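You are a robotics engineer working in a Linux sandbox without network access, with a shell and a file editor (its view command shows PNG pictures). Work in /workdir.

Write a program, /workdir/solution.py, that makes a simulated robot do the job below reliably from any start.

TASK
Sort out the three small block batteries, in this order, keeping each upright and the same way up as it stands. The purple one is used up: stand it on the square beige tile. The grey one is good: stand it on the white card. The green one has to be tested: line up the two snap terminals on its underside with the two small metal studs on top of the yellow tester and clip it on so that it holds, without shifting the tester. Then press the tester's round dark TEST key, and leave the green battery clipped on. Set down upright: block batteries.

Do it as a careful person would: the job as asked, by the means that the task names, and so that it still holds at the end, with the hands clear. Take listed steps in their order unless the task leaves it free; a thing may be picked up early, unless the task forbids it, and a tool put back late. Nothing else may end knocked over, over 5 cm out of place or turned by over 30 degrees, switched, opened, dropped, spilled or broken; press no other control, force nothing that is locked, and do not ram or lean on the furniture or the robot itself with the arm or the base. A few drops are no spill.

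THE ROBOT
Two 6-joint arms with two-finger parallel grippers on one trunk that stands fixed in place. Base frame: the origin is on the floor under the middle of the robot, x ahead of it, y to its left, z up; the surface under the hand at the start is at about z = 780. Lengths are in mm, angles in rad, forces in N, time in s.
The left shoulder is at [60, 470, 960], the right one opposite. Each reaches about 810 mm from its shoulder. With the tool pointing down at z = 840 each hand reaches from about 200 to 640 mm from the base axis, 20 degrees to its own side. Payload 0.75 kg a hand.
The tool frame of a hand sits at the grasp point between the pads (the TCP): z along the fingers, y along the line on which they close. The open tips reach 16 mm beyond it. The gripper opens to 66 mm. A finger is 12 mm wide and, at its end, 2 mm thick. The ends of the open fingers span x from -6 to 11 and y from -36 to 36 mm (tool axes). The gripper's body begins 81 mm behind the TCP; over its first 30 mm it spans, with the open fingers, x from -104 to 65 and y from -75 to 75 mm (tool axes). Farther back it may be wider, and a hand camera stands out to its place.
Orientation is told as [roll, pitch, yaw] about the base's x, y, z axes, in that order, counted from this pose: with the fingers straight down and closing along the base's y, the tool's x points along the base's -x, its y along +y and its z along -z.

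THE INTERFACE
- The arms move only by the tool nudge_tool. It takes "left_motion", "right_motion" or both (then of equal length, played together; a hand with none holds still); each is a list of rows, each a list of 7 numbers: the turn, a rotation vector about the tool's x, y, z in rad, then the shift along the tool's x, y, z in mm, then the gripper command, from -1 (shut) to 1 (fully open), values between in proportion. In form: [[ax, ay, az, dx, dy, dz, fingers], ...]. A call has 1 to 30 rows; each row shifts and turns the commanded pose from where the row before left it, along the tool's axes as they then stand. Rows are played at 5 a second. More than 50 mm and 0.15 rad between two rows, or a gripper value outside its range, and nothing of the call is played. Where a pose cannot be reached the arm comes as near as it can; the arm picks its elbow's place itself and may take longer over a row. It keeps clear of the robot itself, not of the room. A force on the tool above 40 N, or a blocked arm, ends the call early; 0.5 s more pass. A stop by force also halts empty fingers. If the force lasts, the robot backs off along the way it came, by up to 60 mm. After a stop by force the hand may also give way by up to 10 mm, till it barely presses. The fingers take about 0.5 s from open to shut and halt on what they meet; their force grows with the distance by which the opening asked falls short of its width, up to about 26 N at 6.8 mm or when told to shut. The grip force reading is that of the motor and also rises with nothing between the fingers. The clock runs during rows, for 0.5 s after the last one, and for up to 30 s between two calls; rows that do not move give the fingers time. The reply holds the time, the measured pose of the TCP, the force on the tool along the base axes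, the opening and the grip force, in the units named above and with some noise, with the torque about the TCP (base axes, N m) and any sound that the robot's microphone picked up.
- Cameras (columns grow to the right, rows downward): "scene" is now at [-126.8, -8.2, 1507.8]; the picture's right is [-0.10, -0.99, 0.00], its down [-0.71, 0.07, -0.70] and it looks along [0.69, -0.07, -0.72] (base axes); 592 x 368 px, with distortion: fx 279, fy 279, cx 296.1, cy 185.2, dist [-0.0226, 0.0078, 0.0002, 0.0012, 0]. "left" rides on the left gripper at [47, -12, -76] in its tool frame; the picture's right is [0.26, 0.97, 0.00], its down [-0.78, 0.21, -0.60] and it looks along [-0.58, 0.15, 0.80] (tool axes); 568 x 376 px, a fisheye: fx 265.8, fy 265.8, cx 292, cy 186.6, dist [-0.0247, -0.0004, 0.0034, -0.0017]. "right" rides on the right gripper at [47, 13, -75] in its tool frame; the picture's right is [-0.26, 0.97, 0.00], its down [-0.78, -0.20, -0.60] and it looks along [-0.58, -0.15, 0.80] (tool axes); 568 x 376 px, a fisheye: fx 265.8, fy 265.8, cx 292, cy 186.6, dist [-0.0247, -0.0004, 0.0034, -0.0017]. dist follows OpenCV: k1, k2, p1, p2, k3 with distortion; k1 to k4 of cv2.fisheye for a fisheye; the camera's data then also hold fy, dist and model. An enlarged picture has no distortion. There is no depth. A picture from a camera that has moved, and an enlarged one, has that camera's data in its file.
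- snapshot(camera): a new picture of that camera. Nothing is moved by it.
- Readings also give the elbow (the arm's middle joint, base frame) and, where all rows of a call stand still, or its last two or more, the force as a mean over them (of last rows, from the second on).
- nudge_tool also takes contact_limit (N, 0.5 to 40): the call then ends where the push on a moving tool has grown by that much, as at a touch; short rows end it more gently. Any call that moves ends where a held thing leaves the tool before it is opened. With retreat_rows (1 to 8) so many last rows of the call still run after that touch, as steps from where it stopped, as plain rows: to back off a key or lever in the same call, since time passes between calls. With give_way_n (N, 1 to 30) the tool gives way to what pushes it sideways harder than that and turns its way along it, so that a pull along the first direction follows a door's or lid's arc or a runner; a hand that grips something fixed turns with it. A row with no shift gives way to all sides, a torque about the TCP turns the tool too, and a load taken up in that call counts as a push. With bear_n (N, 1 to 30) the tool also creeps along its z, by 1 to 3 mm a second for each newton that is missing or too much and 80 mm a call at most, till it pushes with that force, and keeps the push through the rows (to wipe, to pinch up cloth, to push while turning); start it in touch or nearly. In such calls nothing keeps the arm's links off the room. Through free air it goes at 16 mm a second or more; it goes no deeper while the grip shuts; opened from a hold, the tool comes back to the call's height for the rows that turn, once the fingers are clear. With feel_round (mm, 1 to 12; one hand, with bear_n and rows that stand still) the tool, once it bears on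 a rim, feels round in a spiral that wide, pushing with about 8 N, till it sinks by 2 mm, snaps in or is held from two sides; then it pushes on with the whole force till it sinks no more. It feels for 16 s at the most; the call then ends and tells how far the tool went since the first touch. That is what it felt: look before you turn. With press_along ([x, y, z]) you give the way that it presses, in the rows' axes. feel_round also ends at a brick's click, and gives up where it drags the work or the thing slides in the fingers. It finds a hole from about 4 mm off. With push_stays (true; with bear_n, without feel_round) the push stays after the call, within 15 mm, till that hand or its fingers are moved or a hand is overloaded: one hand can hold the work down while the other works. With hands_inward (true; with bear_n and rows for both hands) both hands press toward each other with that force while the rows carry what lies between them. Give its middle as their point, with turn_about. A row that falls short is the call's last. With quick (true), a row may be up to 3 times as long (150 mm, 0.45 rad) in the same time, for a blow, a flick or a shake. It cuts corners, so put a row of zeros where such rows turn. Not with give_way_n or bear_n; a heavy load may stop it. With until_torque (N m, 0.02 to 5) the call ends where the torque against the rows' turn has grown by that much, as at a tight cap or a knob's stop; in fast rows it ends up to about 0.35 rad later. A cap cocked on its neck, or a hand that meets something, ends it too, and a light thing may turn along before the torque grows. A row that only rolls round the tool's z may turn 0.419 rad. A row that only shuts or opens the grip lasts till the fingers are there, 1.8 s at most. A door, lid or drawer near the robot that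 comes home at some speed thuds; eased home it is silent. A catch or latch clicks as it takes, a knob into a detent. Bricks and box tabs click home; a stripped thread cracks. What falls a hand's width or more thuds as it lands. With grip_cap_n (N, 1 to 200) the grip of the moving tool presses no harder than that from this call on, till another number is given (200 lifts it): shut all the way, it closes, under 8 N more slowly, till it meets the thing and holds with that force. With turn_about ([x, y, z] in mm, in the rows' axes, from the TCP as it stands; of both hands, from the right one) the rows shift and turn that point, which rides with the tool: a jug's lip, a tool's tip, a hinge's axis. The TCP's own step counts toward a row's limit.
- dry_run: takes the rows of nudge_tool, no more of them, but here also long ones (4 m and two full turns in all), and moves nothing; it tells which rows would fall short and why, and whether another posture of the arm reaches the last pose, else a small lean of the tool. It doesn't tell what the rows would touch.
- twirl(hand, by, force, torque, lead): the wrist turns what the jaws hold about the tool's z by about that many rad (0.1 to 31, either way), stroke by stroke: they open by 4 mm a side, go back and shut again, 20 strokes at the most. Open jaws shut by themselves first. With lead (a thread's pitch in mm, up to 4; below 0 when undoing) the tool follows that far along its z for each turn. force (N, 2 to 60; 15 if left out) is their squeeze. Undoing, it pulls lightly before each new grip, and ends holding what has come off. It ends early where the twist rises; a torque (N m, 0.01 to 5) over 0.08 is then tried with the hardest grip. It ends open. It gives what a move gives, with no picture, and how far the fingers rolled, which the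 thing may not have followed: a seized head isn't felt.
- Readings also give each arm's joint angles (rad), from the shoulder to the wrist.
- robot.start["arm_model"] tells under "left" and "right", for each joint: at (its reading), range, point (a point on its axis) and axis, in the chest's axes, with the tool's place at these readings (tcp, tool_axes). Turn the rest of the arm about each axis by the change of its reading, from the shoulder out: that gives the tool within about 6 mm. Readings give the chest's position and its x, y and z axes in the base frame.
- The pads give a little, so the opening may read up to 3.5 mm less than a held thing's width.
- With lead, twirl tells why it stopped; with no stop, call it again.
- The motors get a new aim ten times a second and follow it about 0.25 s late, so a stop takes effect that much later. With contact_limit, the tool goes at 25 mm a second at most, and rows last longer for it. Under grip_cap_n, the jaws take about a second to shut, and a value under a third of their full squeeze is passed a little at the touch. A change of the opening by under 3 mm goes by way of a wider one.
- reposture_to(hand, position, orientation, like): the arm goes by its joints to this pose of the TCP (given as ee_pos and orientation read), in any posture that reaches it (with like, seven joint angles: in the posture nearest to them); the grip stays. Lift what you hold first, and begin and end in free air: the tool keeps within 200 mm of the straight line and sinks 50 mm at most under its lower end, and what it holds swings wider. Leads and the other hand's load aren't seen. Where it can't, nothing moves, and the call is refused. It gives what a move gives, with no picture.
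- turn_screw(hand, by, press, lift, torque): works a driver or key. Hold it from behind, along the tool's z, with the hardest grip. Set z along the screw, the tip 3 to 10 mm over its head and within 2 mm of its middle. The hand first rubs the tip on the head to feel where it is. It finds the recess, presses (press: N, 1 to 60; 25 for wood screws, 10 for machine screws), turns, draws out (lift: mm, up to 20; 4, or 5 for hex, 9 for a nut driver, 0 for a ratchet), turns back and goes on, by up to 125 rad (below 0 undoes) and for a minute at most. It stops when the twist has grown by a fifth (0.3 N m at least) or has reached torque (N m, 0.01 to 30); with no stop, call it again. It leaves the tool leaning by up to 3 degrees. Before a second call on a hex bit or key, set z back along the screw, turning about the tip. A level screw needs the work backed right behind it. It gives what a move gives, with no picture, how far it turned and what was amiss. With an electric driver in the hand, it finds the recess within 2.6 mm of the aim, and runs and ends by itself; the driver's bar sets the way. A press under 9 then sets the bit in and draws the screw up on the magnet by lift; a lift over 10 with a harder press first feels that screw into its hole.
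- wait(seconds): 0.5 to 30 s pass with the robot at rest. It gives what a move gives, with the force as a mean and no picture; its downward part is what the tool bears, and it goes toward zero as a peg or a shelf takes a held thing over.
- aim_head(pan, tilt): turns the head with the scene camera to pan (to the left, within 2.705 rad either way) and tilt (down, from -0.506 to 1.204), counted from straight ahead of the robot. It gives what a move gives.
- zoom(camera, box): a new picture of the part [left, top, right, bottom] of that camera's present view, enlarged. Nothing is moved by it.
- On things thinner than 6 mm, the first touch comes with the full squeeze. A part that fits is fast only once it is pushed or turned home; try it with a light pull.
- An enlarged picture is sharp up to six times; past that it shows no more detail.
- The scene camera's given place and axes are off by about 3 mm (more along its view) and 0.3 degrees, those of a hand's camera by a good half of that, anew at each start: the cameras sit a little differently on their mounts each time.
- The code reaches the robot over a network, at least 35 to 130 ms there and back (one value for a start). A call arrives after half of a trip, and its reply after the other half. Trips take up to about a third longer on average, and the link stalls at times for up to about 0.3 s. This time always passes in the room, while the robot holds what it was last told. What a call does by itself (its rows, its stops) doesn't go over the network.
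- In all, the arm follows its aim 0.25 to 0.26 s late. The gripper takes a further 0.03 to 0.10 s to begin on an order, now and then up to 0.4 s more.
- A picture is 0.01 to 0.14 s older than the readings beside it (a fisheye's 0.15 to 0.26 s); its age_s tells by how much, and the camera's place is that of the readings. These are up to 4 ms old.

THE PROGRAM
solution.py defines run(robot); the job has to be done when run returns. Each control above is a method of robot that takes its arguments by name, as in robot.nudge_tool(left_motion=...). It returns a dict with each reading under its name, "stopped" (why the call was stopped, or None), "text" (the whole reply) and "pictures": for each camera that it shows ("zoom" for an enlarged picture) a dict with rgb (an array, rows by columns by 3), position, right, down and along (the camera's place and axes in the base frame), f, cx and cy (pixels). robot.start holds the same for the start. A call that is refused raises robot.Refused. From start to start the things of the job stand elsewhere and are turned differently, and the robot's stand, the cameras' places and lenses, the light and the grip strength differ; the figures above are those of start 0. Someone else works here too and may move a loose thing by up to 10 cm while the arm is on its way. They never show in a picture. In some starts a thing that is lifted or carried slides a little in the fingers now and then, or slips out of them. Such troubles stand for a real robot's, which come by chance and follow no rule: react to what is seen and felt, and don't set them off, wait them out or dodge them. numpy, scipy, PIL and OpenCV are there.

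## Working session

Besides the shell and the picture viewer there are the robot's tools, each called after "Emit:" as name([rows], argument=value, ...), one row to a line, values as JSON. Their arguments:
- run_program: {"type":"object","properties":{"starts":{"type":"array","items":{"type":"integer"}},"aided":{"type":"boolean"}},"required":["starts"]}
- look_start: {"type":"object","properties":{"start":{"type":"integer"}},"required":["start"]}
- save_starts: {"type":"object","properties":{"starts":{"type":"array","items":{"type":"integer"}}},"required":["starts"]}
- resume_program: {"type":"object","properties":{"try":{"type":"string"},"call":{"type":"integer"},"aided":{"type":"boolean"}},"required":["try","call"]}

Start 0 reads:
time_s: 0.0
left_ee_pos: [342.4, 90.3, 976.5]
left_orientation: [0.011, 0.007, -0.002]
left_contact_force: [0.4, -0.5, 0.4]
left_ft_torque: [0.0, 0.07, -0.01]
left_finger_gap: 66.0
left_gripper_force: 0.2
left_joint angles: [0.932, 0.422, 0.0, 1.257, 0.0, 1.475, 0.929]
left_elbow: [166.1, 327.9, 1209.0]
right_ee_pos: [369.0, -196.8, 1008.7]
right_orientation: [-0.005, 0.009, 0.0]
right_contact_force: [-0.2, -0.5, 0.2]
right_ft_torque: [-0.04, 0.03, -0.02]
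right_finger_gap: 66.0
right_gripper_force: 0.1
right_joint angles: [0.723, 0.195, 0.0, 1.491, 0.002, 1.468, 0.721]
right_elbow: [147.0, -393.0, 1242.9]
chest position: [-0.2, 0.0, 959.9]
chest axes: [[1.0, -0.0004, 0.0], [0.0004, 1.0, 0.0], [0.0, 0.0, 1.0]]
head pan, tilt: [-0.101, 0.799]
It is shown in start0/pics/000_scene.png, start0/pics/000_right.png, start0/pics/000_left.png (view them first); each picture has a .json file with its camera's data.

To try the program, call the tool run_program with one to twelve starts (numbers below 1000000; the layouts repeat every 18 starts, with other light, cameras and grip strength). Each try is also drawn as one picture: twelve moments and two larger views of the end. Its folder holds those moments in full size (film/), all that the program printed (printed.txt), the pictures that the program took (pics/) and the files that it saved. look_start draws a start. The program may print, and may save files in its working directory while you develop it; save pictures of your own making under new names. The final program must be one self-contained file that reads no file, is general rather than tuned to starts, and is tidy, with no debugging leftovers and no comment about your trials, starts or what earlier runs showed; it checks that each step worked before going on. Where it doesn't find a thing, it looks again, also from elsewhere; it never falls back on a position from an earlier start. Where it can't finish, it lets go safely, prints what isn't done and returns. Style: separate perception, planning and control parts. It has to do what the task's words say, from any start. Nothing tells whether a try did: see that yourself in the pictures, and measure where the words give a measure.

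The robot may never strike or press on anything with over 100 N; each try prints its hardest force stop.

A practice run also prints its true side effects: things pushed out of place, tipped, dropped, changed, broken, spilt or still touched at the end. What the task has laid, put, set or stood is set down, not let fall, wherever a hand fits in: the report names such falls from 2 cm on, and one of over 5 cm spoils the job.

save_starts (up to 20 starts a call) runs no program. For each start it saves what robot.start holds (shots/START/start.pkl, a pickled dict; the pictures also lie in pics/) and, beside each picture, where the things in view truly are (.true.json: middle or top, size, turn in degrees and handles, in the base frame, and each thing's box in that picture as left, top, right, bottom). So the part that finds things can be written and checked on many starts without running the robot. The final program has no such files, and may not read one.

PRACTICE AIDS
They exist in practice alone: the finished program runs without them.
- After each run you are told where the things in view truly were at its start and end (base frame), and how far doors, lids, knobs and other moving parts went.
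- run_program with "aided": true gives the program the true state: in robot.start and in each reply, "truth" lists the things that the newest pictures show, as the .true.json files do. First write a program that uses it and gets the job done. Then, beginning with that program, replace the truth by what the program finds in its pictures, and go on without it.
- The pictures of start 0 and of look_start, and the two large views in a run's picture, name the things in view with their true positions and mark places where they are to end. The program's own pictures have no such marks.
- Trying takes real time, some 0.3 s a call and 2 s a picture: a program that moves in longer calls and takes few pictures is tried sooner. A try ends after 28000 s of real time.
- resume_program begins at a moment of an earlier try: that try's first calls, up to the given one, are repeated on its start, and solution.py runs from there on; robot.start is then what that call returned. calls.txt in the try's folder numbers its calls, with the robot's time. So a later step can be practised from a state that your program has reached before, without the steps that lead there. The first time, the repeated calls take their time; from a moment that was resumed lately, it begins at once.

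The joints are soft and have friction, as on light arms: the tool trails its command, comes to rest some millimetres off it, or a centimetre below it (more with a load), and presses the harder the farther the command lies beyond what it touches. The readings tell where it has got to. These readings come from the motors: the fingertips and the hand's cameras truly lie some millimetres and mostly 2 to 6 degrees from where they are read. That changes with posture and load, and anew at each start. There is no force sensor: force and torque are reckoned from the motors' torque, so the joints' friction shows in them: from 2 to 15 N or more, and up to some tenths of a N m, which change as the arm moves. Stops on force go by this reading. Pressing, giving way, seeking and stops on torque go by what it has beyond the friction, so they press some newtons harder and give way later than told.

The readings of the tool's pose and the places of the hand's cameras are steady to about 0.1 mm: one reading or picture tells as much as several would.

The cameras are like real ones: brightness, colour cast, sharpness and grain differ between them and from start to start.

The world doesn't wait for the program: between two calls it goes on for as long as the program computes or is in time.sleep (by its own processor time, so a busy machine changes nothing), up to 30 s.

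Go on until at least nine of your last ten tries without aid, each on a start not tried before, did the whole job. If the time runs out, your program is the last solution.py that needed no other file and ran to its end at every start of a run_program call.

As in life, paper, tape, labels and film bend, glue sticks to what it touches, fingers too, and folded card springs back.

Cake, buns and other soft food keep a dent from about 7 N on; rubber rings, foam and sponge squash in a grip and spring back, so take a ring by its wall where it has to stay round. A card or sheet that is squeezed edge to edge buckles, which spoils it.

```bash
cd /workdir; ls -laR . | head -50; cat start0/pics/*.json; nproc; free -g; python3 -V
```

```text
.:
total 16
drwxr-xr-x  4 agent agent 4096 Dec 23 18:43 .
drwxr-xr-x 22 root  root  4096 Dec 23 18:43 ..
drwxr-xr-x  2 agent agent 4096 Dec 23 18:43 pics
drwxr-xr-x  3 agent agent 4096 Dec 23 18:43 start0

./pics:
total 8
drwxr-xr-x 2 agent agent 4096 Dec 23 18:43 .
drwxr-xr-x 4 agent agent 4096 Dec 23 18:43 ..

./start0:
total 12
drwxr-xr-x 3 agent agent 4096 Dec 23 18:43 .
drwxr-xr-x 4 agent agent 4096 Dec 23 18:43 ..
drwxr-xr-x 2 agent agent 4096 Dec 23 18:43 pics

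./start0/pics:
total 932
drwxr-xr-x 2 agent agent   4096 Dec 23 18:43 .
drwxr-xr-x 3 agent agent   4096 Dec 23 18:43 ..
-rw-r--r-- 1 agent agent    271 Jan  1  1970 000_left.json
-rw-r--r-- 1 agent agent 353883 Jan  1  1970 000_left.png
-rw-r--r-- 1 agent agent    274 Jan  1  1970 000_right.json
-rw-r--r-- 1 agent agent 278535 Jan  1  1970 000_right.png
-rw-r--r-- 1 agent agent    274 Jan  1  1970 000_scene.json
-rw-r--r-- 1 agent agent 293065 Jan  1  1970 000_scene.png
{"position": [295.5, 77.6, 1052.3], "right": [-0.2535, 0.9672, 0.011], "down": [0.7808, 0.1979, 0.5926], "along": [0.571, 0.1588, -0.8054], "f": 265.8, "cx": 292.0, "cy": 186.6, "fy": 265.8, "dist": [-0.0247, -0.0004, 0.0034, -0.0017], "model": "fisheye", "age_s": 0.183}{"position": [321.8, -184.2, 1085.4], "right": [0.2558, 0.9667, -0.0082], "down": [0.781, -0.2016, 0.5911], "along": [0.5697, -0.1575, -0.8066], "f": 265.8, "cx": 292.0, "cy": 186.6, "fy": 265.8, "dist": [-0.0247, -0.0004, 0.0034, -0.0017], "model": "fisheye", "age_s": 0.2}{"position": [-126.8, -8.2, 1507.8], "right": [-0.1023, -0.9948, 0.0], "down": [-0.7137, 0.0734, -0.6966], "along": [0.693, -0.0713, -0.7174], "f": 279.0, "cx": 296.1, "cy": 185.2, "fy": 279.0, "dist": [-0.0226, 0.0078, 0.0002, 0.0012, 0], "model": "radial", "age_s": 0.036}2
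               total        used        free      shared  buff/cache   available
Mem:               3           0           3           0           0           3
Swap:              0           0           0
Python 3.13.15
```

View /workdir/start0/pics/000_scene.png

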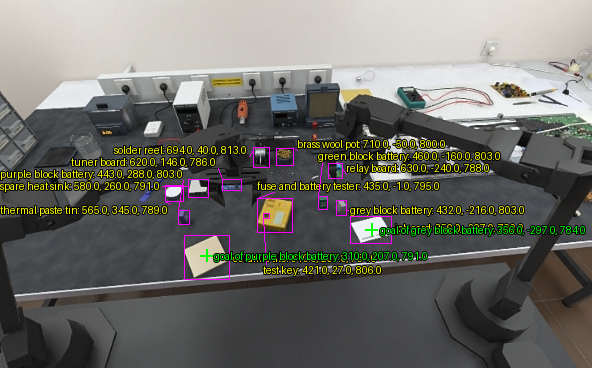

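View /workdir/start0/pics/000_right.png

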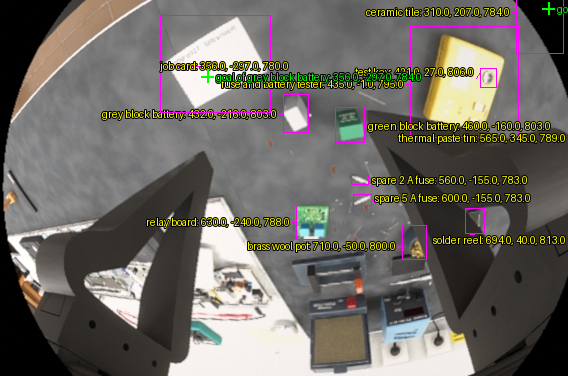

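View /workdir/start0/pics/000_left.png

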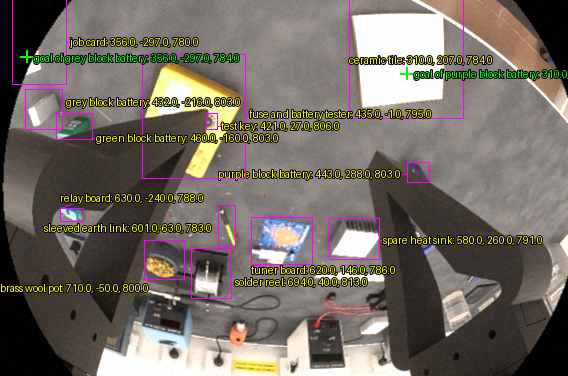

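Emit:
save_starts(starts=[0,1,2,3,4,5,6,7,8,9,10,11,12,13,14,15,16,17])

```text
shots/0: start.pkl, pics/000_scene.true.json, pics/000_right.true.json, pics/000_left.true.json
shots/1: start.pkl, pics/000_scene.true.json, pics/000_right.true.json, pics/000_left.true.json
shots/2: start.pkl, pics/000_scene.true.json, pics/000_right.true.json, pics/000_left.true.json
shots/3: start.pkl, pics/000_scene.true.json, pics/000_right.true.json, pics/000_left.true.json
shots/4: start.pkl, pics/000_scene.true.json, pics/000_right.true.json, pics/000_left.true.json
shots/5: start.pkl, pics/000_scene.true.json, pics/000_right.true.json, pics/000_left.true.json
shots/6: start.pkl, pics/000_scene.true.json, pics/000_right.true.json, pics/000_left.true.json
shots/7: start.pkl, pics/000_scene.true.json, pics/000_right.true.json, pics/000_left.true.json
shots/8: start.pkl, pics/000_scene.true.json, pics/000_right.true.json, pics/000_left.true.json
shots/9: start.pkl, pics/000_scene.true.json, pics/000_right.true.json, pics/000_left.true.json
shots/10: start.pkl, pics/000_scene.true.json, pics/000_right.true.json, pics/000_left.true.json
shots/11: start.pkl, pics/000_scene.true.json, pics/000_right.true.json, pics/000_left.true.json
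shots/12: start.pkl, pics/000_scene.true.json, pics/000_right.true.json, pics/000_left.true.json
shots/13: start.pkl, pics/000_scene.true.json, pics/000_right.true.json, pics/000_left.true.json
shots/14: start.pkl, pics/000_scene.true.json, pics/000_right.true.json, pics/000_left.true.json
shots/15: start.pkl, pics/000_scene.true.json, pics/000_right.true.json, pics/000_left.true.json
shots/16: start.pkl, pics/000_scene.true.json, pics/000_right.true.json, pics/000_left.true.json
shots/17: start.pkl, pics/000_scene.true.json, pics/000_right.true.json, pics/000_left.true.json
```

```bash
cd /workdir; ls shots/0 shots/0/pics; cat shots/0/pics/000_scene.true.json; echo; python3 -c "
import pickle,pprint
d=pickle.load(open('shots/0/start.pkl','rb'))
for k,v in d.items():
    if k=='pictures':
        for c,p in v.items():
            print(c,{a:(b if a!='rgb' else b.shape) for a,b in p.items()})
    else: print(k,repr(v))
"; python3 -c "import cv2,scipy,numpy;print(cv2.__version__,scipy.__version__,numpy.__version__)"; pip list 2>/dev/null
```

```text
shots/0:
pics
start.pkl

shots/0/pics:
000_left.json
000_left.png
000_left.true.json
000_right.json
000_right.png
000_right.true.json
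000_scene.json
000_scene.png
000_scene.true.json
{"time_s": 0.0, "things": [{"name": "purple block battery", "centre": [443.0, 288.0, 803.0], "size": [17.0, 26.0, 46.0], "yaw": -97.0, "tilt": 0, "foot_top_z": [780.0, 826.0], "box": [178, 210, 189, 224]}, {"name": "ceramic tile", "centre": [310.0, 207.0, 784.0], "size": [100.0, 100.0, 8.0], "yaw": 115.0, "tilt": 0, "foot_top_z": [780.0, 788.0], "box": [184, 235, 229, 279]}, {"name": "grey block battery", "centre": [432.0, -216.0, 803.0], "size": [17.0, 26.0, 46.0], "yaw": -76.0, "tilt": 0, "foot_top_z": [780.0, 826.0], "box": [336, 200, 346, 215]}, {"name": "job card", "centre": [356.0, -297.0, 780.0], "size": [105.0, 74.0, 1.0], "yaw": 100.0, "tilt": 0, "foot_top_z": [780.0, 781.0], "box": [350, 216, 391, 243]}, {"name": "fuse and battery tester", "centre": [435.0, -1.0, 795.0], "size": [90.0, 110.0, 30.0], "yaw": 72.0, "tilt": 0, "foot_top_z": [780.0, 810.0], "box": [257, 198, 292, 232]}, {"name": "test key", "centre": [421.0, 27.0, 806.0], "handles": [[421.0, 27.0, 808.0]], "moves": "slides", "axis": [0.0, 0.0, -1.0], "now": -0.0, "shut_open": [0.0, 2.0], "box": [263, 213, 269, 218]}, {"name": "green block battery", "centre": [460.0, -160.0, 803.0], "size": [17.0, 26.0, 46.0], "yaw": 180.0, "tilt": 0, "foot_top_z": [780.0, 826.0], "box": [318, 196, 327, 209]}, {"name": "spare 2 A fuse", "centre": [560.0, -155.0, 783.0], "size": [5.0, 27.0, 5.0], "yaw": 144.0, "tilt": 0, "foot_top_z": [780.0, 785.0]}, {"name": "sleeved earth link", "centre": [601.0, 63.0, 783.0], "size": [86.0, 7.0, 8.0], "yaw": -161.0, "tilt": 30, "foot_top_z": [778.0, 789.0]}, {"name": "spare 5 A fuse", "centre": [600.0, -155.0, 783.0], "size": [5.0, 27.0, 5.0], "yaw": -160.0, "tilt": 0, "foot_top_z": [780.0, 785.0]}, {"name": "spare heat sink", "centre":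 [580.0, 260.0, 791.0], "size": [60.0, 60.0, 23.0], "yaw": -90.0, "tilt": 0, "foot_top_z": [780.0, 803.0], "box": [188, 179, 208, 197]}, {"name": "relay board", "centre": [630.0, -240.0, 788.0], "size": [70.0, 50.0, 17.0], "yaw": 166.0, "tilt": 0, "foot_top_z": [780.0, 797.0], "box": [328, 163, 342, 178]}, {"name": "tuner board", "centre": [620.0, 146.0, 786.0], "size": [100.0, 78.0, 13.0], "yaw": 180.0, "tilt": 0, "foot_top_z": [780.0, 793.0], "box": [222, 179, 241, 190]}, {"name": "thermal paste tin", "centre": [565.0, 345.0, 789.0], "size": [55.0, 55.0, 18.0], "yaw": 180.0, "tilt": 0, "foot_top_z": [780.0, 797.0], "box": [165, 185, 183, 201]}, {"name": "solder reel", "centre": [694.0, 40.0, 813.0], "size": [102.0, 60.0, 67.0], "yaw": 180.0, "tilt": 0, "foot_top_z": [780.0, 847.0], "box": [253, 147, 269, 167]}, {"name": "brass wool pot", "centre": [710.0, -50.0, 800.0], "size": [66.0, 66.0, 40.0], "yaw": 180.0, "tilt": 0, "foot_top_z": [780.0, 820.0], "box": [276, 148, 293, 165]}]}
stopped None
text 'time_s: 0.0\nleft_ee_pos: [342.4, 90.3, 976.5]\nleft_orientation: [0.011, 0.007, -0.002]\nleft_contact_force: [0.4, -0.5, 0.4]\nleft_ft_torque: [0.0, 0.07, -0.01]\nleft_finger_gap: 66.0\nleft_gripper_force: 0.2\nleft_joint angles: [0.932, 0.422, 0.0, 1.257, 0.0, 1.475, 0.929]\nleft_elbow: [166.1, 327.9, 1209.0]\nright_ee_pos: [369.0, -196.8, 1008.7]\nright_orientation: [-0.005, 0.009, 0.0]\nright_contact_force: [-0.2, -0.5, 0.2]\nright_ft_torque: [-0.04, 0.03, -0.02]\nright_finger_gap: 66.0\nright_gripper_force: 0.1\nright_joint angles: [0.723, 0.195, 0.0, 1.491, 0.002, 1.468, 0.721]\nright_elbow: [147.0, -393.0, 1242.9]\nchest position: [-0.2, 0.0, 959.9]\nchest axes: [[1.0, -0.0004, 0.0], [0.0004, 1.0, 0.0], [0.0, 0.0, 1.0]]\nhead pan, tilt: [-0.101, 0.799]'
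time_s 0.0
left_ee_pos [342.4, 90.3, 976.5]
left_orientation [0.011, 0.007, -0.002]
left_contact_force [0.4, -0.5, 0.4]
left_ft_torque [0.0, 0.07, -0.01]
left_finger_gap 66.0
left_gripper_force 0.2
left_joint angles [0.932, 0.422, 0.0, 1.257, 0.0, 1.475, 0.929]
left_elbow [166.1, 327.9, 1209.0]
right_ee_pos [369.0, -196.8, 1008.7]
right_orientation [-0.005, 0.009, 0.0]
right_contact_force [-0.2, -0.5, 0.2]
right_ft_torque [-0.04, 0.03, -0.02]
right_finger_gap 66.0
right_gripper_force 0.1
right_joint angles [0.723, 0.195, 0.0, 1.491, 0.002, 1.468, 0.721]
right_elbow [147.0, -393.0, 1242.9]
chest position [-0.2, 0.0, 959.9]
chest axes [[1.0, -0.0004, 0.0], [0.0004, 1.0, 0.0], [0.0, 0.0, 1.0]]
head pan, tilt [-0.101, 0.799]
scene {'position': array([-126.8,   -8.2, 1507.8]), 'right': array([-0.1023, -0.9948,  0.    ]), 'down': array([-0.7137,  0.0734, -0.6966]), 'along': array([ 0.693 , -0.0713, -0.7174]), 'f': 279.0, 'cx': 296.1, 'cy': 185.2, 'fy': 279.0, 'dist': array([-0.0226,  0.0078,  0.0002,  0.0012,  0.    ]), 'model': 'radial', 'age_s': 0.036, 'rgb': (368, 592, 3)}
right {'position': array([ 321.8, -184.2, 1085.4]), 'right': array([ 0.2558,  0.9667, -0.0082]), 'down': array([ 0.781 , -0.2016,  0.5911]), 'along': array([ 0.5697, -0.1575, -0.8066]), 'f': 265.8, 'cx': 292.0, 'cy': 186.6, 'fy': 265.8, 'dist': array([-0.0247, -0.0004,  0.0034, -0.0017]), 'model': 'fisheye', 'age_s': 0.2, 'rgb': (376, 568, 3)}
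left {'position': array([ 295.5,   77.6, 1052.3]), 'right': array([-0.2535,  0.9672,  0.011 ]), 'down': array([0.7808, 0.1979, 0.5926]), 'along': array([ 0.571 ,  0.1588, -0.8054]), 'f': 265.8, 'cx': 292.0, 'cy': 186.6, 'fy': 265.8, 'dist': array([-0.0247, -0.0004,  0.0034, -0.0017]), 'model': 'fisheye', 'age_s': 0.183, 'rgb': (376, 568, 3)}
arm_model {'left': {'at': [0.93148, 0.42307, 0.0, 1.25734, 0.00035, 1.47411, 0.92904], 'range': [[-3.05433, 3.05433], [-1.81514, 1.22173], [0.0, 0.0], [0.03491, 3.10669], [-3.05433, 3.05433], [-1.8326, 2.19911], [-3.05433, 3.05433]], 'point': [[60.0, 470.0, -48.0], [60.0, 470.0, 0.0], [60.0, 470.0, 0.0], [165.9, 327.6, 249.1], [284.5, 168.0, 227.2], [343.8, 88.3, 216.3], [343.0, 89.3, 111.5]], 'axis': [[0.0, 0.0, -1.0], [0.8025, 0.5967, 0.0], [0.0, 0.0, 0.0], [0.8025, 0.5967, 0.0], [-0.5931, 0.7977, 0.1094], [0.8025, 0.5967, -0.0004], [0.008, -0.0102, 0.9999]], 'slides': [False, False, False, False, False, False, False], 'tcp': [342.3, 90.3, 16.5], 'tool_axes': [[-1.0, 0.0016, 0.0072], [0.0017, 0.9999, 0.0102], [-0.0072, 0.0102, -0.9999]]}, 'right': {'at': [0.72326, 0.1946, 0.0, 1.49034, 0.00209, 1.46712, 0.721], 'range': [[-3.05433, 3.05433], [-1.81514, 1.22173], [0.0, 0.0], [0.03491, 3.10669], [-3.05433, 3.05433], [-1.8326, 2.19911], [-3.05433, 3.05433]], 'point': [[60.0, -470.0, -48.1], [60.0, -470.0, 0.0], [60.0, -470.0, 0.0], [147.3, -392.9, 282.8], [296.2, -261.4, 260.0], [370.7, -195.7, 248.6], [369.7, -196.2, 143.9]], 'axis': [[0.0, 0.0, 1.0], [-0.6619, 0.7496, 0.0], [0.0, 0.0, 0.0], [-0.6619, 0.7496, 0.0], [0.7447, 0.6576, -0.1139], [-0.6617, 0.7498, 0.002], [-0.0092, -0.0054, -0.9999]], 'slides': [False, False, False, False, False, False, False], 'tcp': [368.9, -196.7, 48.9], 'tool_axes': [[-1.0, -0.0012, 0.0084], [-0.0013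, 1.0, -0.0054], [-0.0084, -0.0054, -1.0]]}}
4.12.0 1.16.1 2.3.5
```

```bash
cd /workdir; cat > ov.py <<'E'
import json,pickle,cv2,numpy as np
for s in range(18):
    t=json.load(open(f'shots/{s}/pics/000_scene.true.json'))['things']
    d=pickle.load(open(f'shots/{s}/start.pkl','rb'))
    print('---',s,d['left_ee_pos'],d['right_ee_pos'],d['head pan, tilt'],d['pictures']['scene']['position'],d['pictures']['scene']['f'],d['pictures']['left']['f'],d['pictures']['left']['rgb'].shape, d['chest position'])
    oth=[]
    for x in t:
        if any(k in x['name'] for k in ['battery','tile','card','key']):
            print('   ',x['name'],x['centre'],x.get('size'),x.get('yaw'))
        else: oth.append((x['name'],x['centre'][:2],x.get('foot_top_z')))
    print('     ',oth)
ims=[cv2.imread(f'shots/{s}/pics/000_scene.png') for s in range(18)]
ims=[cv2.resize(i,(592,368)) for i in ims]
for k in range(2):
    cv2.imwrite(f'pics/ov{k}.png',np.vstack([np.hstack(ims[k*9+r*3:k*9+r*3+3]) for r in range(3)]))
E
python3 ov.py
```

```text
--- 0 [342.4, 90.3, 976.5] [369.0, -196.8, 1008.7] [-0.101, 0.799] [-126.8   -8.2 1507.8] 279.0 265.8 (376, 568, 3) [-0.2, 0.0, 959.9]
    purple block battery [443.0, 288.0, 803.0] [17.0, 26.0, 46.0] -97.0
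    ceramic tile [310.0, 207.0, 784.0] [100.0, 100.0, 8.0] 115.0
    grey block battery [432.0, -216.0, 803.0] [17.0, 26.0, 46.0] -76.0
    job card [356.0, -297.0, 780.0] [105.0, 74.0, 1.0] 100.0
    fuse and battery tester [435.0, -1.0, 795.0] [90.0, 110.0, 30.0] 72.0
    test key [421.0, 27.0, 806.0] None None
    green block battery [460.0, -160.0, 803.0] [17.0, 26.0, 46.0] 180.0
      [('spare 2 A fuse', [560.0, -155.0], [780.0, 785.0]), ('sleeved earth link', [601.0, 63.0], [778.0, 789.0]), ('spare 5 A fuse', [600.0, -155.0], [780.0, 785.0]), ('spare heat sink', [580.0, 260.0], [780.0, 803.0]), ('relay board', [630.0, -240.0], [780.0, 797.0]), ('tuner board', [620.0, 146.0], [780.0, 793.0]), ('thermal paste tin', [565.0, 345.0], [780.0, 797.0]), ('solder reel', [694.0, 40.0], [780.0, 847.0]), ('brass wool pot', [710.0, -50.0], [780.0, 820.0])]
--- 1 [319.3, 153.8, 1054.8] [309.3, -173.4, 1061.3] [0.237, 0.906] [-133.8   17.7 1499.6] 309.8 265.8 (376, 568, 3) [0.0, -0.1, 960.0]
    purple block battery [340.0, 185.0, 803.0] [17.0, 26.0, 46.0] -52.0
    ceramic tile [391.0, 300.0, 784.0] [100.0, 100.0, 8.0] -42.0
    grey block battery [328.0, -145.0, 803.0] [17.0, 26.0, 46.0] 67.0
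    job card [304.0, -257.0, 780.0] [105.0, 74.0, 1.0] -130.0
    fuse and battery tester [397.0, -3.0, 795.0] [90.0, 110.0, 30.0] 163.0
    test key [370.0, -18.0, 806.0] None None
    green block battery [410.0, -110.0, 803.0] [17.0, 26.0, 46.0] 180.0
      [('spare 2 A fuse', [510.0, -105.0], [780.0, 785.0]), ('sleeved earth link', [551.0, 113.0], [778.0, 789.0]), ('spare heat sink', [530.0, 310.0], [780.0, 803.0]), ('spare 5 A fuse', [550.0, -105.0], [780.0, 785.0]), ('tuner board', [570.0, 196.0], [780.0, 793.0]), ('relay board', [580.0, -190.0], [780.0, 797.0]), ('thermal paste tin', [515.0, 395.0], [780.0, 797.0]), ('solder reel', [644.0, 90.0], [780.0, 847.0])]
--- 2 [331.5, 125.8, 1051.7] [327.5, -133.4, 998.8] [0.101, 0.909] [-132.4    7.7 1499.3] 230.7 265.8 (376, 568, 3) [-0.1, -0.0, 960.0]
    purple block battery [419.0, 186.0, 803.0] [17.0, 26.0, 46.0] 140.0
    ceramic tile [273.0, 297.0, 784.0] [100.0, 100.0, 8.0] 77.0
    grey block battery [316.0, -255.0, 803.0] [17.0, 26.0, 46.0] -66.0
    job card [271.0, -361.0, 780.0] [105.0, 74.0, 1.0] 148.0
    fuse and battery tester [322.0, 49.0, 795.0] [90.0, 110.0, 30.0] 8.0
    test key [341.0, 74.0, 806.0] None None
    green block battery [410.0, -160.0, 803.0] [17.0, 26.0, 46.0] -180.0
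      [('spare 2 A fuse', [510.0, -155.0], [780.0, 785.0]), ('spare 5 A fuse', [550.0, -155.0], [780.0, 785.0]), ('relay board', [580.0, -240.0], [780.0, 797.0]), ('sleeved earth link', [551.0, 63.0], [778.0, 789.0]), ('spare heat sink', [530.0, 260.0], [780.0, 803.0]), ('tuner board', [570.0, 146.0], [780.0, 793.0]), ('thermal paste tin', [515.0, 345.0], [780.0, 797.0]), ('brass wool pot', [660.0, -50.0], [780.0, 820.0]), ('solder reel', [644.0, 40.0], [780.0, 847.0])]
--- 3 [339.3, 102.0, 1006.8] [304.9, -180.9, 1089.0] [-0.112, 0.923] [-133.3   -8.1 1498.2] 254.1 265.8 (376, 568, 3) [0.0, -0.0, 959.9]
    purple block battery [375.0, 145.0, 803.0] [17.0, 26.0, 46.0] -111.0
    ceramic tile [384.0, 284.0, 784.0] [100.0, 100.0, 8.0] 149.0
    grey block battery [382.0, -340.0, 803.0] [17.0, 26.0, 46.0] -178.0
    job card [297.0, -378.0, 780.0] [105.0, 74.0, 1.0] 8.0
    fuse and battery tester [284.0, 22.0, 795.0] [90.0, 110.0, 30.0] 15.0
    test key [300.0, 49.0, 806.0] None None
    green block battery [410.0, -160.0, 803.0] [17.0, 26.0, 46.0] 180.0
      [('sleeved earth link', [551.0, 63.0], [778.0, 789.0]), ('spare heat sink', [530.0, 260.0], [780.0, 803.0]), ('tuner board', [570.0, 146.0], [780.0, 793.0]), ('thermal paste tin', [515.0, 345.0], [780.0, 797.0]), ('solder reel', [644.0, 40.0], [780.0, 847.0]), ('brass wool pot', [660.0, -50.0], [780.0, 820.0]), ('relay board', [580.0, -240.0], [780.0, 797.0])]
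--- 4 [333.1, 119.7, 1044.6] [440.2, -313.5, 999.5] [-0.127, 0.901] [-132.1   -9.7 1500. ] 257.8 265.8 (376, 568, 3) [-0.1, 0.1, 960.0]
    purple block battery [509.0, 91.0, 803.0] [17.0, 26.0, 46.0] -70.0
    ceramic tile [467.0, 300.0, 784.0] [100.0, 100.0, 8.0] 39.0
    grey block battery [441.0, -228.0, 803.0] [17.0, 26.0, 46.0] -83.0
    job card [377.0, -375.0, 780.0] [105.0, 74.0, 1.0] -114.0
    fuse and battery tester [462.0, -25.0, 795.0] [90.0, 110.0, 30.0] -36.0
    test key [493.0, -20.0, 806.0] None None
    green block battery [510.0, -160.0, 803.0] [17.0, 26.0, 46.0] -180.0
      [('relay board', [680.0, -240.0], [780.0, 797.0]), ('cord cover plate', [722.0, -466.0], [777.0, 859.0]), ('mains connector', [754.0, -418.0], [804.0, 812.0]), ('spare heat sink', [630.0, 260.0], [780.0, 803.0]), ('sleeved earth link', [651.0, 63.0], [778.0, 789.0]), ('bass speaker box', [660.0, -638.0], [798.0, 830.0]), ('tuner board', [670.0, 146.0], [780.0, 793.0]), ('board holder jaw', [820.0, -178.0], None), ('board holder', [820.0, -230.0], [780.0, 820.0])]
--- 5 [367.8, 658.9, 965.3] [325.4, -263.1, 1041.4] [-0.077, 0.714] [-122.9   -6.5 1515. ] 288.3 265.8 (376, 568, 3) [0.1, 0.1, 959.9]
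    purple block battery [508.0, 115.0, 803.0] [17.0, 26.0, 46.0] -24.0
    ceramic tile [386.0, 183.0, 784.0] [100.0, 100.0, 8.0] -53.0
    grey block battery [439.0, -210.0, 803.0] [17.0, 26.0, 46.0] 57.0
    job card [370.0, -380.0, 780.0] [105.0, 74.0, 1.0] -148.0
    fuse and battery tester [553.0, -98.0, 795.0] [90.0, 110.0, 30.0] 41.0
    green block battery [510.0, -210.0, 803.0] [17.0, 26.0, 46.0] 180.0
      [('button board', [680.0, 580.0], [780.0, 792.0]), ('ink pad', [740.0, 680.0], [780.0, 791.0]), ('paste spreader', [650.0, 380.0], [780.0, 789.0]), ('relay board', [680.0, -290.0], [780.0, 797.0])]
--- 6 [351.6, 42.1, 1012.2] [345.1, -235.8, 1074.3] [-0.281, 0.993] [-139.7  -19.3 1493.3] 300.6 265.8 (376, 568, 3) [0.1, 0.1, 960.0]
    purple block battery [375.0, 64.0, 803.0] [17.0, 26.0, 46.0] -120.0
    ceramic tile [397.0, 236.0, 784.0] [100.0, 100.0, 8.0] 65.0
    grey block battery [482.0, -347.0, 803.0] [17.0, 26.0, 46.0] -13.0
    job card [320.0, -322.0, 780.0] [105.0, 74.0, 1.0] 77.0
    fuse and battery tester [396.0, -115.0, 795.0] [90.0, 110.0, 30.0] 12.0
    test key [413.0, -89.0, 806.0] None None
    green block battery [460.0, -210.0, 803.0] [17.0, 26.0, 46.0] 180.0
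      [('sleeved earth link', [601.0, 13.0], [778.0, 789.0]), ('spare heat sink', [580.0, 210.0], [780.0, 803.0]), ('spare 2 A fuse', [560.0, -205.0], [780.0, 785.0]), ('tuner board', [620.0, 96.0], [780.0, 793.0]), ('spare 5 A fuse', [600.0, -205.0], [780.0, 785.0]), ('thermal paste tin', [565.0, 295.0], [780.0, 797.0]), ('relay board', [630.0, -290.0], [780.0, 797.0]), ('solder reel', [694.0, -10.0], [780.0, 847.0]), ('brass wool pot', [710.0, -100.0], [780.0, 820.0])]
--- 7 [349.1, 57.9, 975.2] [358.3, -216.2, 1058.2] [-0.005, 1.009] [-1.3790e+02 -2.0000e-01  1.4921e+03] 306.3 265.8 (376, 568, 3) [0.3, 0.0, 959.9]
    purple block battery [397.0, 72.0, 803.0] [17.0, 26.0, 46.0] 141.0
    ceramic tile [468.0, 245.0, 784.0] [100.0, 100.0, 8.0] 170.0
    grey block battery [549.0, -184.0, 803.0] [17.0, 26.0, 46.0] -116.0
    job card [468.0, -457.0, 780.0] [105.0, 74.0, 1.0] 123.0
    fuse and battery tester [462.0, -37.0, 795.0] [90.0, 110.0, 30.0] -32.0
    test key [492.0, -30.0, 806.0] None None
    green block battery [510.0, -210.0, 803.0] [17.0, 26.0, 46.0] 180.0
      [('sleeved earth link', [651.0, 13.0], [778.0, 789.0]), ('spare heat sink', [630.0, 210.0], [780.0, 803.0]), ('tuner board', [670.0, 96.0], [780.0, 793.0]), ('thermal paste tin', [615.0, 295.0], [780.0, 797.0]), ('relay board', [680.0, -290.0], [780.0, 797.0]), ('solder reel', [744.0, -10.0], [780.0, 847.0])]
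--- 8 [345.9, 74.9, 997.5] [347.8, -233.0, 1083.7] [0.047, 0.859] [-129.3    3.8 1503.2] 255.3 265.8 (376, 568, 3) [0.0, 0.1, 959.9]
    purple block battery [470.0, 43.0, 803.0] [17.0, 26.0, 46.0] -139.0
    ceramic tile [455.0, 253.0, 784.0] [100.0, 100.0, 8.0] -9.0
    grey block battery [484.0, -301.0, 803.0] [17.0, 26.0, 46.0] 36.0
    job card [394.0, -314.0, 780.0] [105.0, 74.0, 1.0] -43.0
    fuse and battery tester [411.0, -88.0, 795.0] [90.0, 110.0, 30.0] 103.0
    test key [384.0, -72.0, 806.0] None None
    green block battery [510.0, -210.0, 803.0] [17.0, 26.0, 46.0] 180.0
      [('spare heat sink', [630.0, 210.0], [780.0, 803.0]), ('sleeved earth link', [651.0, 13.0], [778.0, 789.0]), ('tuner board', [670.0, 96.0], [780.0, 793.0]), ('thermal paste tin', [615.0, 295.0], [780.0, 797.0])]
--- 9 [385.2, 627.2, 964.1] [427.9, -320.1, 1008.5] [-0.22, 0.759] [-126.5  -17.9 1511.2] 274.3 265.8 (376, 568, 3) [0.1, 0.1, 960.1]
    purple block battery [502.0, 93.0, 803.0] [17.0, 26.0, 46.0] -107.0
    ceramic tile [348.0, 135.0, 784.0] [100.0, 100.0, 8.0] 164.0
    grey block battery [436.0, -382.0, 803.0] [17.0, 26.0, 46.0] 84.0
    job card [291.0, -432.0, 780.0] [105.0, 74.0, 1.0] -21.0
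    fuse and battery tester [444.0, -54.0, 795.0] [90.0, 110.0, 30.0] -50.0
    test key [475.0, -56.0, 806.0] None None
    green block battery [460.0, -210.0, 803.0] [17.0, 26.0, 46.0] -180.0
      [('relay board', [630.0, -290.0], [780.0, 797.0]), ('button board', [630.0, 580.0], [780.0, 792.0]), ('ink pad', [690.0, 680.0], [780.0, 791.0]), ('cord cover plate', [672.0, -516.0], [777.0, 859.0]), ('mains connector', [704.0, -468.0], [804.0, 812.0]), ('paste spreader', [600.0, 380.0], [780.0, 789.0]), ('board holder jaw', [770.0, -228.0], None), ('board holder', [770.0, -280.0], [780.0, 820.0]), ('brass wool pot', [710.0, -100.0], [780.0, 820.0])]
--- 10 [341.2, 95.8, 1010.7] [404.1, -355.4, 1031.5] [-0.323, 1.138] [-149.8  -19.1 1483.7] 226.1 265.8 (376, 568, 3) [0.1, 0.2, 960.1]
    purple block battery [290.0, 60.0, 803.0] [17.0, 26.0, 46.0] 169.0
    ceramic tile [339.0, 257.0, 784.0] [100.0, 100.0, 8.0] -23.0
    grey block battery [451.0, -336.0, 803.0] [17.0, 26.0, 46.0] 84.0
    job card [359.0, -342.0, 780.0] [105.0, 74.0, 1.0] -64.0
    fuse and battery tester [421.0, -31.0, 795.0] [90.0, 110.0, 30.0] 51.0
    test key [418.0, 0.0, 806.0] None None
    green block battery [410.0, -210.0, 803.0] [17.0, 26.0, 46.0] 180.0
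      [('spare heat sink', [530.0, 210.0], [780.0, 803.0]), ('relay board', [580.0, -290.0], [780.0, 797.0]), ('sleeved earth link', [551.0, 13.0], [778.0, 789.0]), ('tuner board', [570.0, 96.0], [780.0, 793.0]), ('cord cover plate', [622.0, -517.0], [777.0, 859.0]), ('thermal paste tin', [515.0, 295.0], [780.0, 797.0]), ('mains connector', [653.0, -468.0], [804.0, 812.0]), ('solder reel', [644.0, -10.0], [780.0, 847.0]), ('board holder jaw', [720.0, -229.0], None)]
--- 11 [334.1, 117.7, 1048.7] [319.5, -153.5, 1046.2] [-0.178, 0.733] [-124.7  -14.8 1513.4] 233.2 265.8 (376, 568, 3) [-0.1, -0.1, 960.2]
    purple block battery [417.0, 172.0, 803.0] [17.0, 26.0, 46.0] 9.0
    ceramic tile [399.0, 269.0, 784.0] [100.0, 100.0, 8.0] 122.0
    grey block battery [476.0, -214.0, 803.0] [17.0, 26.0, 46.0] 33.0
    job card [308.0, -254.0, 780.0] [105.0, 74.0, 1.0] 103.0
    fuse and battery tester [358.0, -20.0, 795.0] [90.0, 110.0, 30.0] 73.0
    test key [343.0, 7.0, 806.0] None None
    green block battery [460.0, -160.0, 803.0] [17.0, 26.0, 46.0] 180.0
      [('spare heat sink', [580.0, 260.0], [780.0, 803.0]), ('sleeved earth link', [601.0, 63.0], [778.0, 789.0]), ('tuner board', [620.0, 146.0], [780.0, 793.0]), ('thermal paste tin', [565.0, 345.0], [780.0, 797.0]), ('relay board', [630.0, -240.0], [780.0, 797.0])]
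--- 12 [268.2, 110.9, 1074.0] [371.6, -192.3, 1032.1] [-0.257, 0.995] [-139.4  -17.7 1493.1] 225.4 265.8 (376, 568, 3) [0.2, -0.1, 960.0]
    purple block battery [442.0, 225.0, 803.0] [17.0, 26.0, 46.0] 70.0
    ceramic tile [338.0, 298.0, 784.0] [100.0, 100.0, 8.0] 67.0
    grey block battery [423.0, -254.0, 803.0] [17.0, 26.0, 46.0] -102.0
    job card [352.0, -345.0, 780.0] [105.0, 74.0, 1.0] 132.0
    fuse and battery tester [370.0, 25.0, 795.0] [90.0, 110.0, 30.0] 86.0
    test key [349.0, 48.0, 806.0] None None
    green block battery [460.0, -160.0, 803.0] [17.0, 26.0, 46.0] 180.0
      [('spare 2 A fuse', [560.0, -155.0], [780.0, 785.0]), ('spare 5 A fuse', [600.0, -155.0], [780.0, 785.0]), ('relay board', [630.0, -240.0], [780.0, 797.0]), ('sleeved earth link', [601.0, 63.0], [778.0, 789.0]), ('brass wool pot', [710.0, -50.0], [780.0, 820.0]), ('board holder jaw', [770.0, -179.0], None)]
--- 13 [282.6, 64.5, 1051.8] [387.0, -295.4, 1048.3] [-0.098, 1.049] [-140.8   -6.4 1489.5] 247.6 265.8 (376, 568, 3) [0.0, -0.2, 960.0]
    purple block battery [498.0, 119.0, 803.0] [17.0, 26.0, 46.0] 56.0
    ceramic tile [348.0, 208.0, 784.0] [100.0, 100.0, 8.0] -81.0
    grey block battery [508.0, -167.0, 803.0] [17.0, 26.0, 46.0] 60.0
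    job card [423.0, -290.0, 780.0] [105.0, 74.0, 1.0] 17.0
    fuse and battery tester [379.0, -89.0, 795.0] [90.0, 110.0, 30.0] -113.0
    test key [391.0, -118.0, 806.0] None None
    green block battery [460.0, -210.0, 803.0] [17.0, 26.0, 46.0] 180.0
      [('spare 2 A fuse', [560.0, -205.0], [780.0, 785.0]), ('spare 5 A fuse', [600.0, -205.0], [780.0, 785.0]), ('relay board', [630.0, -290.0], [780.0, 797.0]), ('spare heat sink', [580.0, 210.0], [780.0, 803.0]), ('sleeved earth link', [601.0, 13.0], [778.0, 789.0]), ('cord cover plate', [672.0, -517.0], [777.0, 859.0]), ('mains connector', [703.0, -468.0], [804.0, 812.0]), ('tuner board', [620.0, 96.0], [780.0, 793.0]), ('thermal paste tin', [565.0, 295.0], [780.0, 797.0])]
--- 14 [347.2, 69.4, 1030.2] [365.1, -264.6, 1063.1] [0.234, 0.983] [-138.2   16.5 1494. ] 278.2 265.8 (376, 568, 3) [0.1, -0.0, 960.0]
    purple block battery [393.0, 78.0, 803.0] [17.0, 26.0, 46.0] 19.0
    ceramic tile [409.0, 221.0, 784.0] [100.0, 100.0, 8.0] 55.0
    grey block battery [462.0, -199.0, 803.0] [17.0, 26.0, 46.0] 85.0
    job card [454.0, -284.0, 780.0] [105.0, 74.0, 1.0] 42.0
    fuse and battery tester [472.0, -38.0, 795.0] [90.0, 110.0, 30.0] -58.0
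    green block battery [460.0, -160.0, 803.0] [17.0, 26.0, 46.0] 180.0
      [('sleeved earth link', [601.0, 63.0], [778.0, 789.0]), ('spare 2 A fuse', [560.0, -155.0], [780.0, 785.0]), ('spare heat sink', [580.0, 260.0], [780.0, 803.0]), ('tuner board', [620.0, 146.0], [780.0, 793.0]), ('spare 5 A fuse', [600.0, -155.0], [780.0, 785.0]), ('relay board', [630.0, -240.0], [780.0, 797.0]), ('thermal paste tin', [565.0, 345.0], [780.0, 797.0]), ('solder reel', [694.0, 40.0], [780.0, 847.0]), ('cord cover plate', [672.0, -467.0], [777.0, 859.0]), ('brass wool pot', [710.0, -50.0], [780.0, 820.0])]
--- 15 [351.6, 40.1, 1011.4] [403.3, -314.6, 1083.7] [-0.307, 1.054] [-143.9  -19.9 1489.2] 314.0 265.8 (376, 568, 3) [-0.0, 0.1, 960.0]
    purple block battery [507.0, 53.0, 803.0] [17.0, 26.0, 46.0] -161.0
    ceramic tile [442.0, 239.0, 784.0] [100.0, 100.0, 8.0] 112.0
    grey block battery [390.0, -288.0, 803.0] [17.0, 26.0, 46.0] -45.0
    job card [384.0, -468.0, 780.0] [105.0, 74.0, 1.0] 170.0
    fuse and battery tester [427.0, -99.0, 795.0] [90.0, 110.0, 30.0] 94.0
    test key [404.0, -79.0, 806.0] None None
    green block battery [460.0, -210.0, 803.0] [17.0, 26.0, 46.0] 180.0
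      [('sleeved earth link', [601.0, 13.0], [778.0, 789.0]), ('spare heat sink', [580.0, 210.0], [780.0, 803.0]), ('tuner board', [620.0, 96.0], [780.0, 793.0]), ('relay board', [630.0, -290.0], [780.0, 797.0]), ('thermal paste tin', [565.0, 295.0], [780.0, 797.0]), ('solder reel', [694.0, -10.0], [780.0, 847.0]), ('cord cover plate', [672.0, -517.0], [777.0, 859.0]), ('mains connector', [703.0, -468.0], [804.0, 812.0]), ('brass wool pot', [710.0, -100.0], [780.0, 820.0])]
--- 16 [339.3, 102.0, 976.8] [340.1, -243.5, 1021.7] [-0.215, 0.703] [-124.1  -18.1 1515.9] 261.3 265.8 (376, 568, 3) [0.0, -0.0, 960.0]
    purple block battery [389.0, 111.0, 803.0] [17.0, 26.0, 46.0] 54.0
    ceramic tile [456.0, 293.0, 784.0] [100.0, 100.0, 8.0] -167.0
    grey block battery [503.0, -289.0, 803.0] [17.0, 26.0, 46.0] 109.0
    job card [397.0, -410.0, 780.0] [105.0, 74.0, 1.0] 41.0
    fuse and battery tester [462.0, -62.0, 795.0] [90.0, 110.0, 30.0] 36.0
    green block battery [460.0, -160.0, 803.0] [17.0, 26.0, 46.0] -180.0
      [('sleeved earth link', [601.0, 63.0], [778.0, 789.0]), ('spare 2 A fuse', [560.0, -155.0], [780.0, 785.0]), ('spare heat sink', [580.0, 260.0], [780.0, 803.0]), ('tuner board', [620.0, 146.0], [780.0, 793.0]), ('spare 5 A fuse', [600.0, -155.0], [780.0, 785.0]), ('relay board', [630.0, -240.0], [780.0, 797.0]), ('thermal paste tin', [565.0, 345.0], [780.0, 797.0]), ('solder reel', [694.0, 40.0], [780.0, 847.0]), ('brass wool pot', [710.0, -50.0], [780.0, 820.0]), ('cord cover plate', [672.0, -466.0], [777.0, 859.0])]
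--- 17 [274.2, 94.6, 1066.0] [323.0, -145.0, 1060.2] [-0.061, 0.744] [-123.9   -5.  1512.5] 308.8 265.8 (376, 568, 3) [-0.1, -0.1, 960.0]
    purple block battery [488.0, 247.0, 803.0] [17.0, 26.0, 46.0] 128.0
    ceramic tile [382.0, 212.0, 784.0] [100.0, 100.0, 8.0] 171.0
    grey block battery [414.0, -203.0, 803.0] [17.0, 26.0, 46.0] 4.0
    job card [372.0, -274.0, 780.0] [105.0, 74.0, 1.0] -28.0
    fuse and battery tester [453.0, -11.0, 795.0] [90.0, 110.0, 30.0] -86.0
    test key [477.0, -31.0, 806.0] None None
    green block battery [460.0, -110.0, 803.0] [17.0, 26.0, 46.0] -180.0
      [('relay board', [630.0, -190.0], [780.0, 797.0]), ('sleeved earth link', [601.0, 113.0], [778.0, 789.0])]
```

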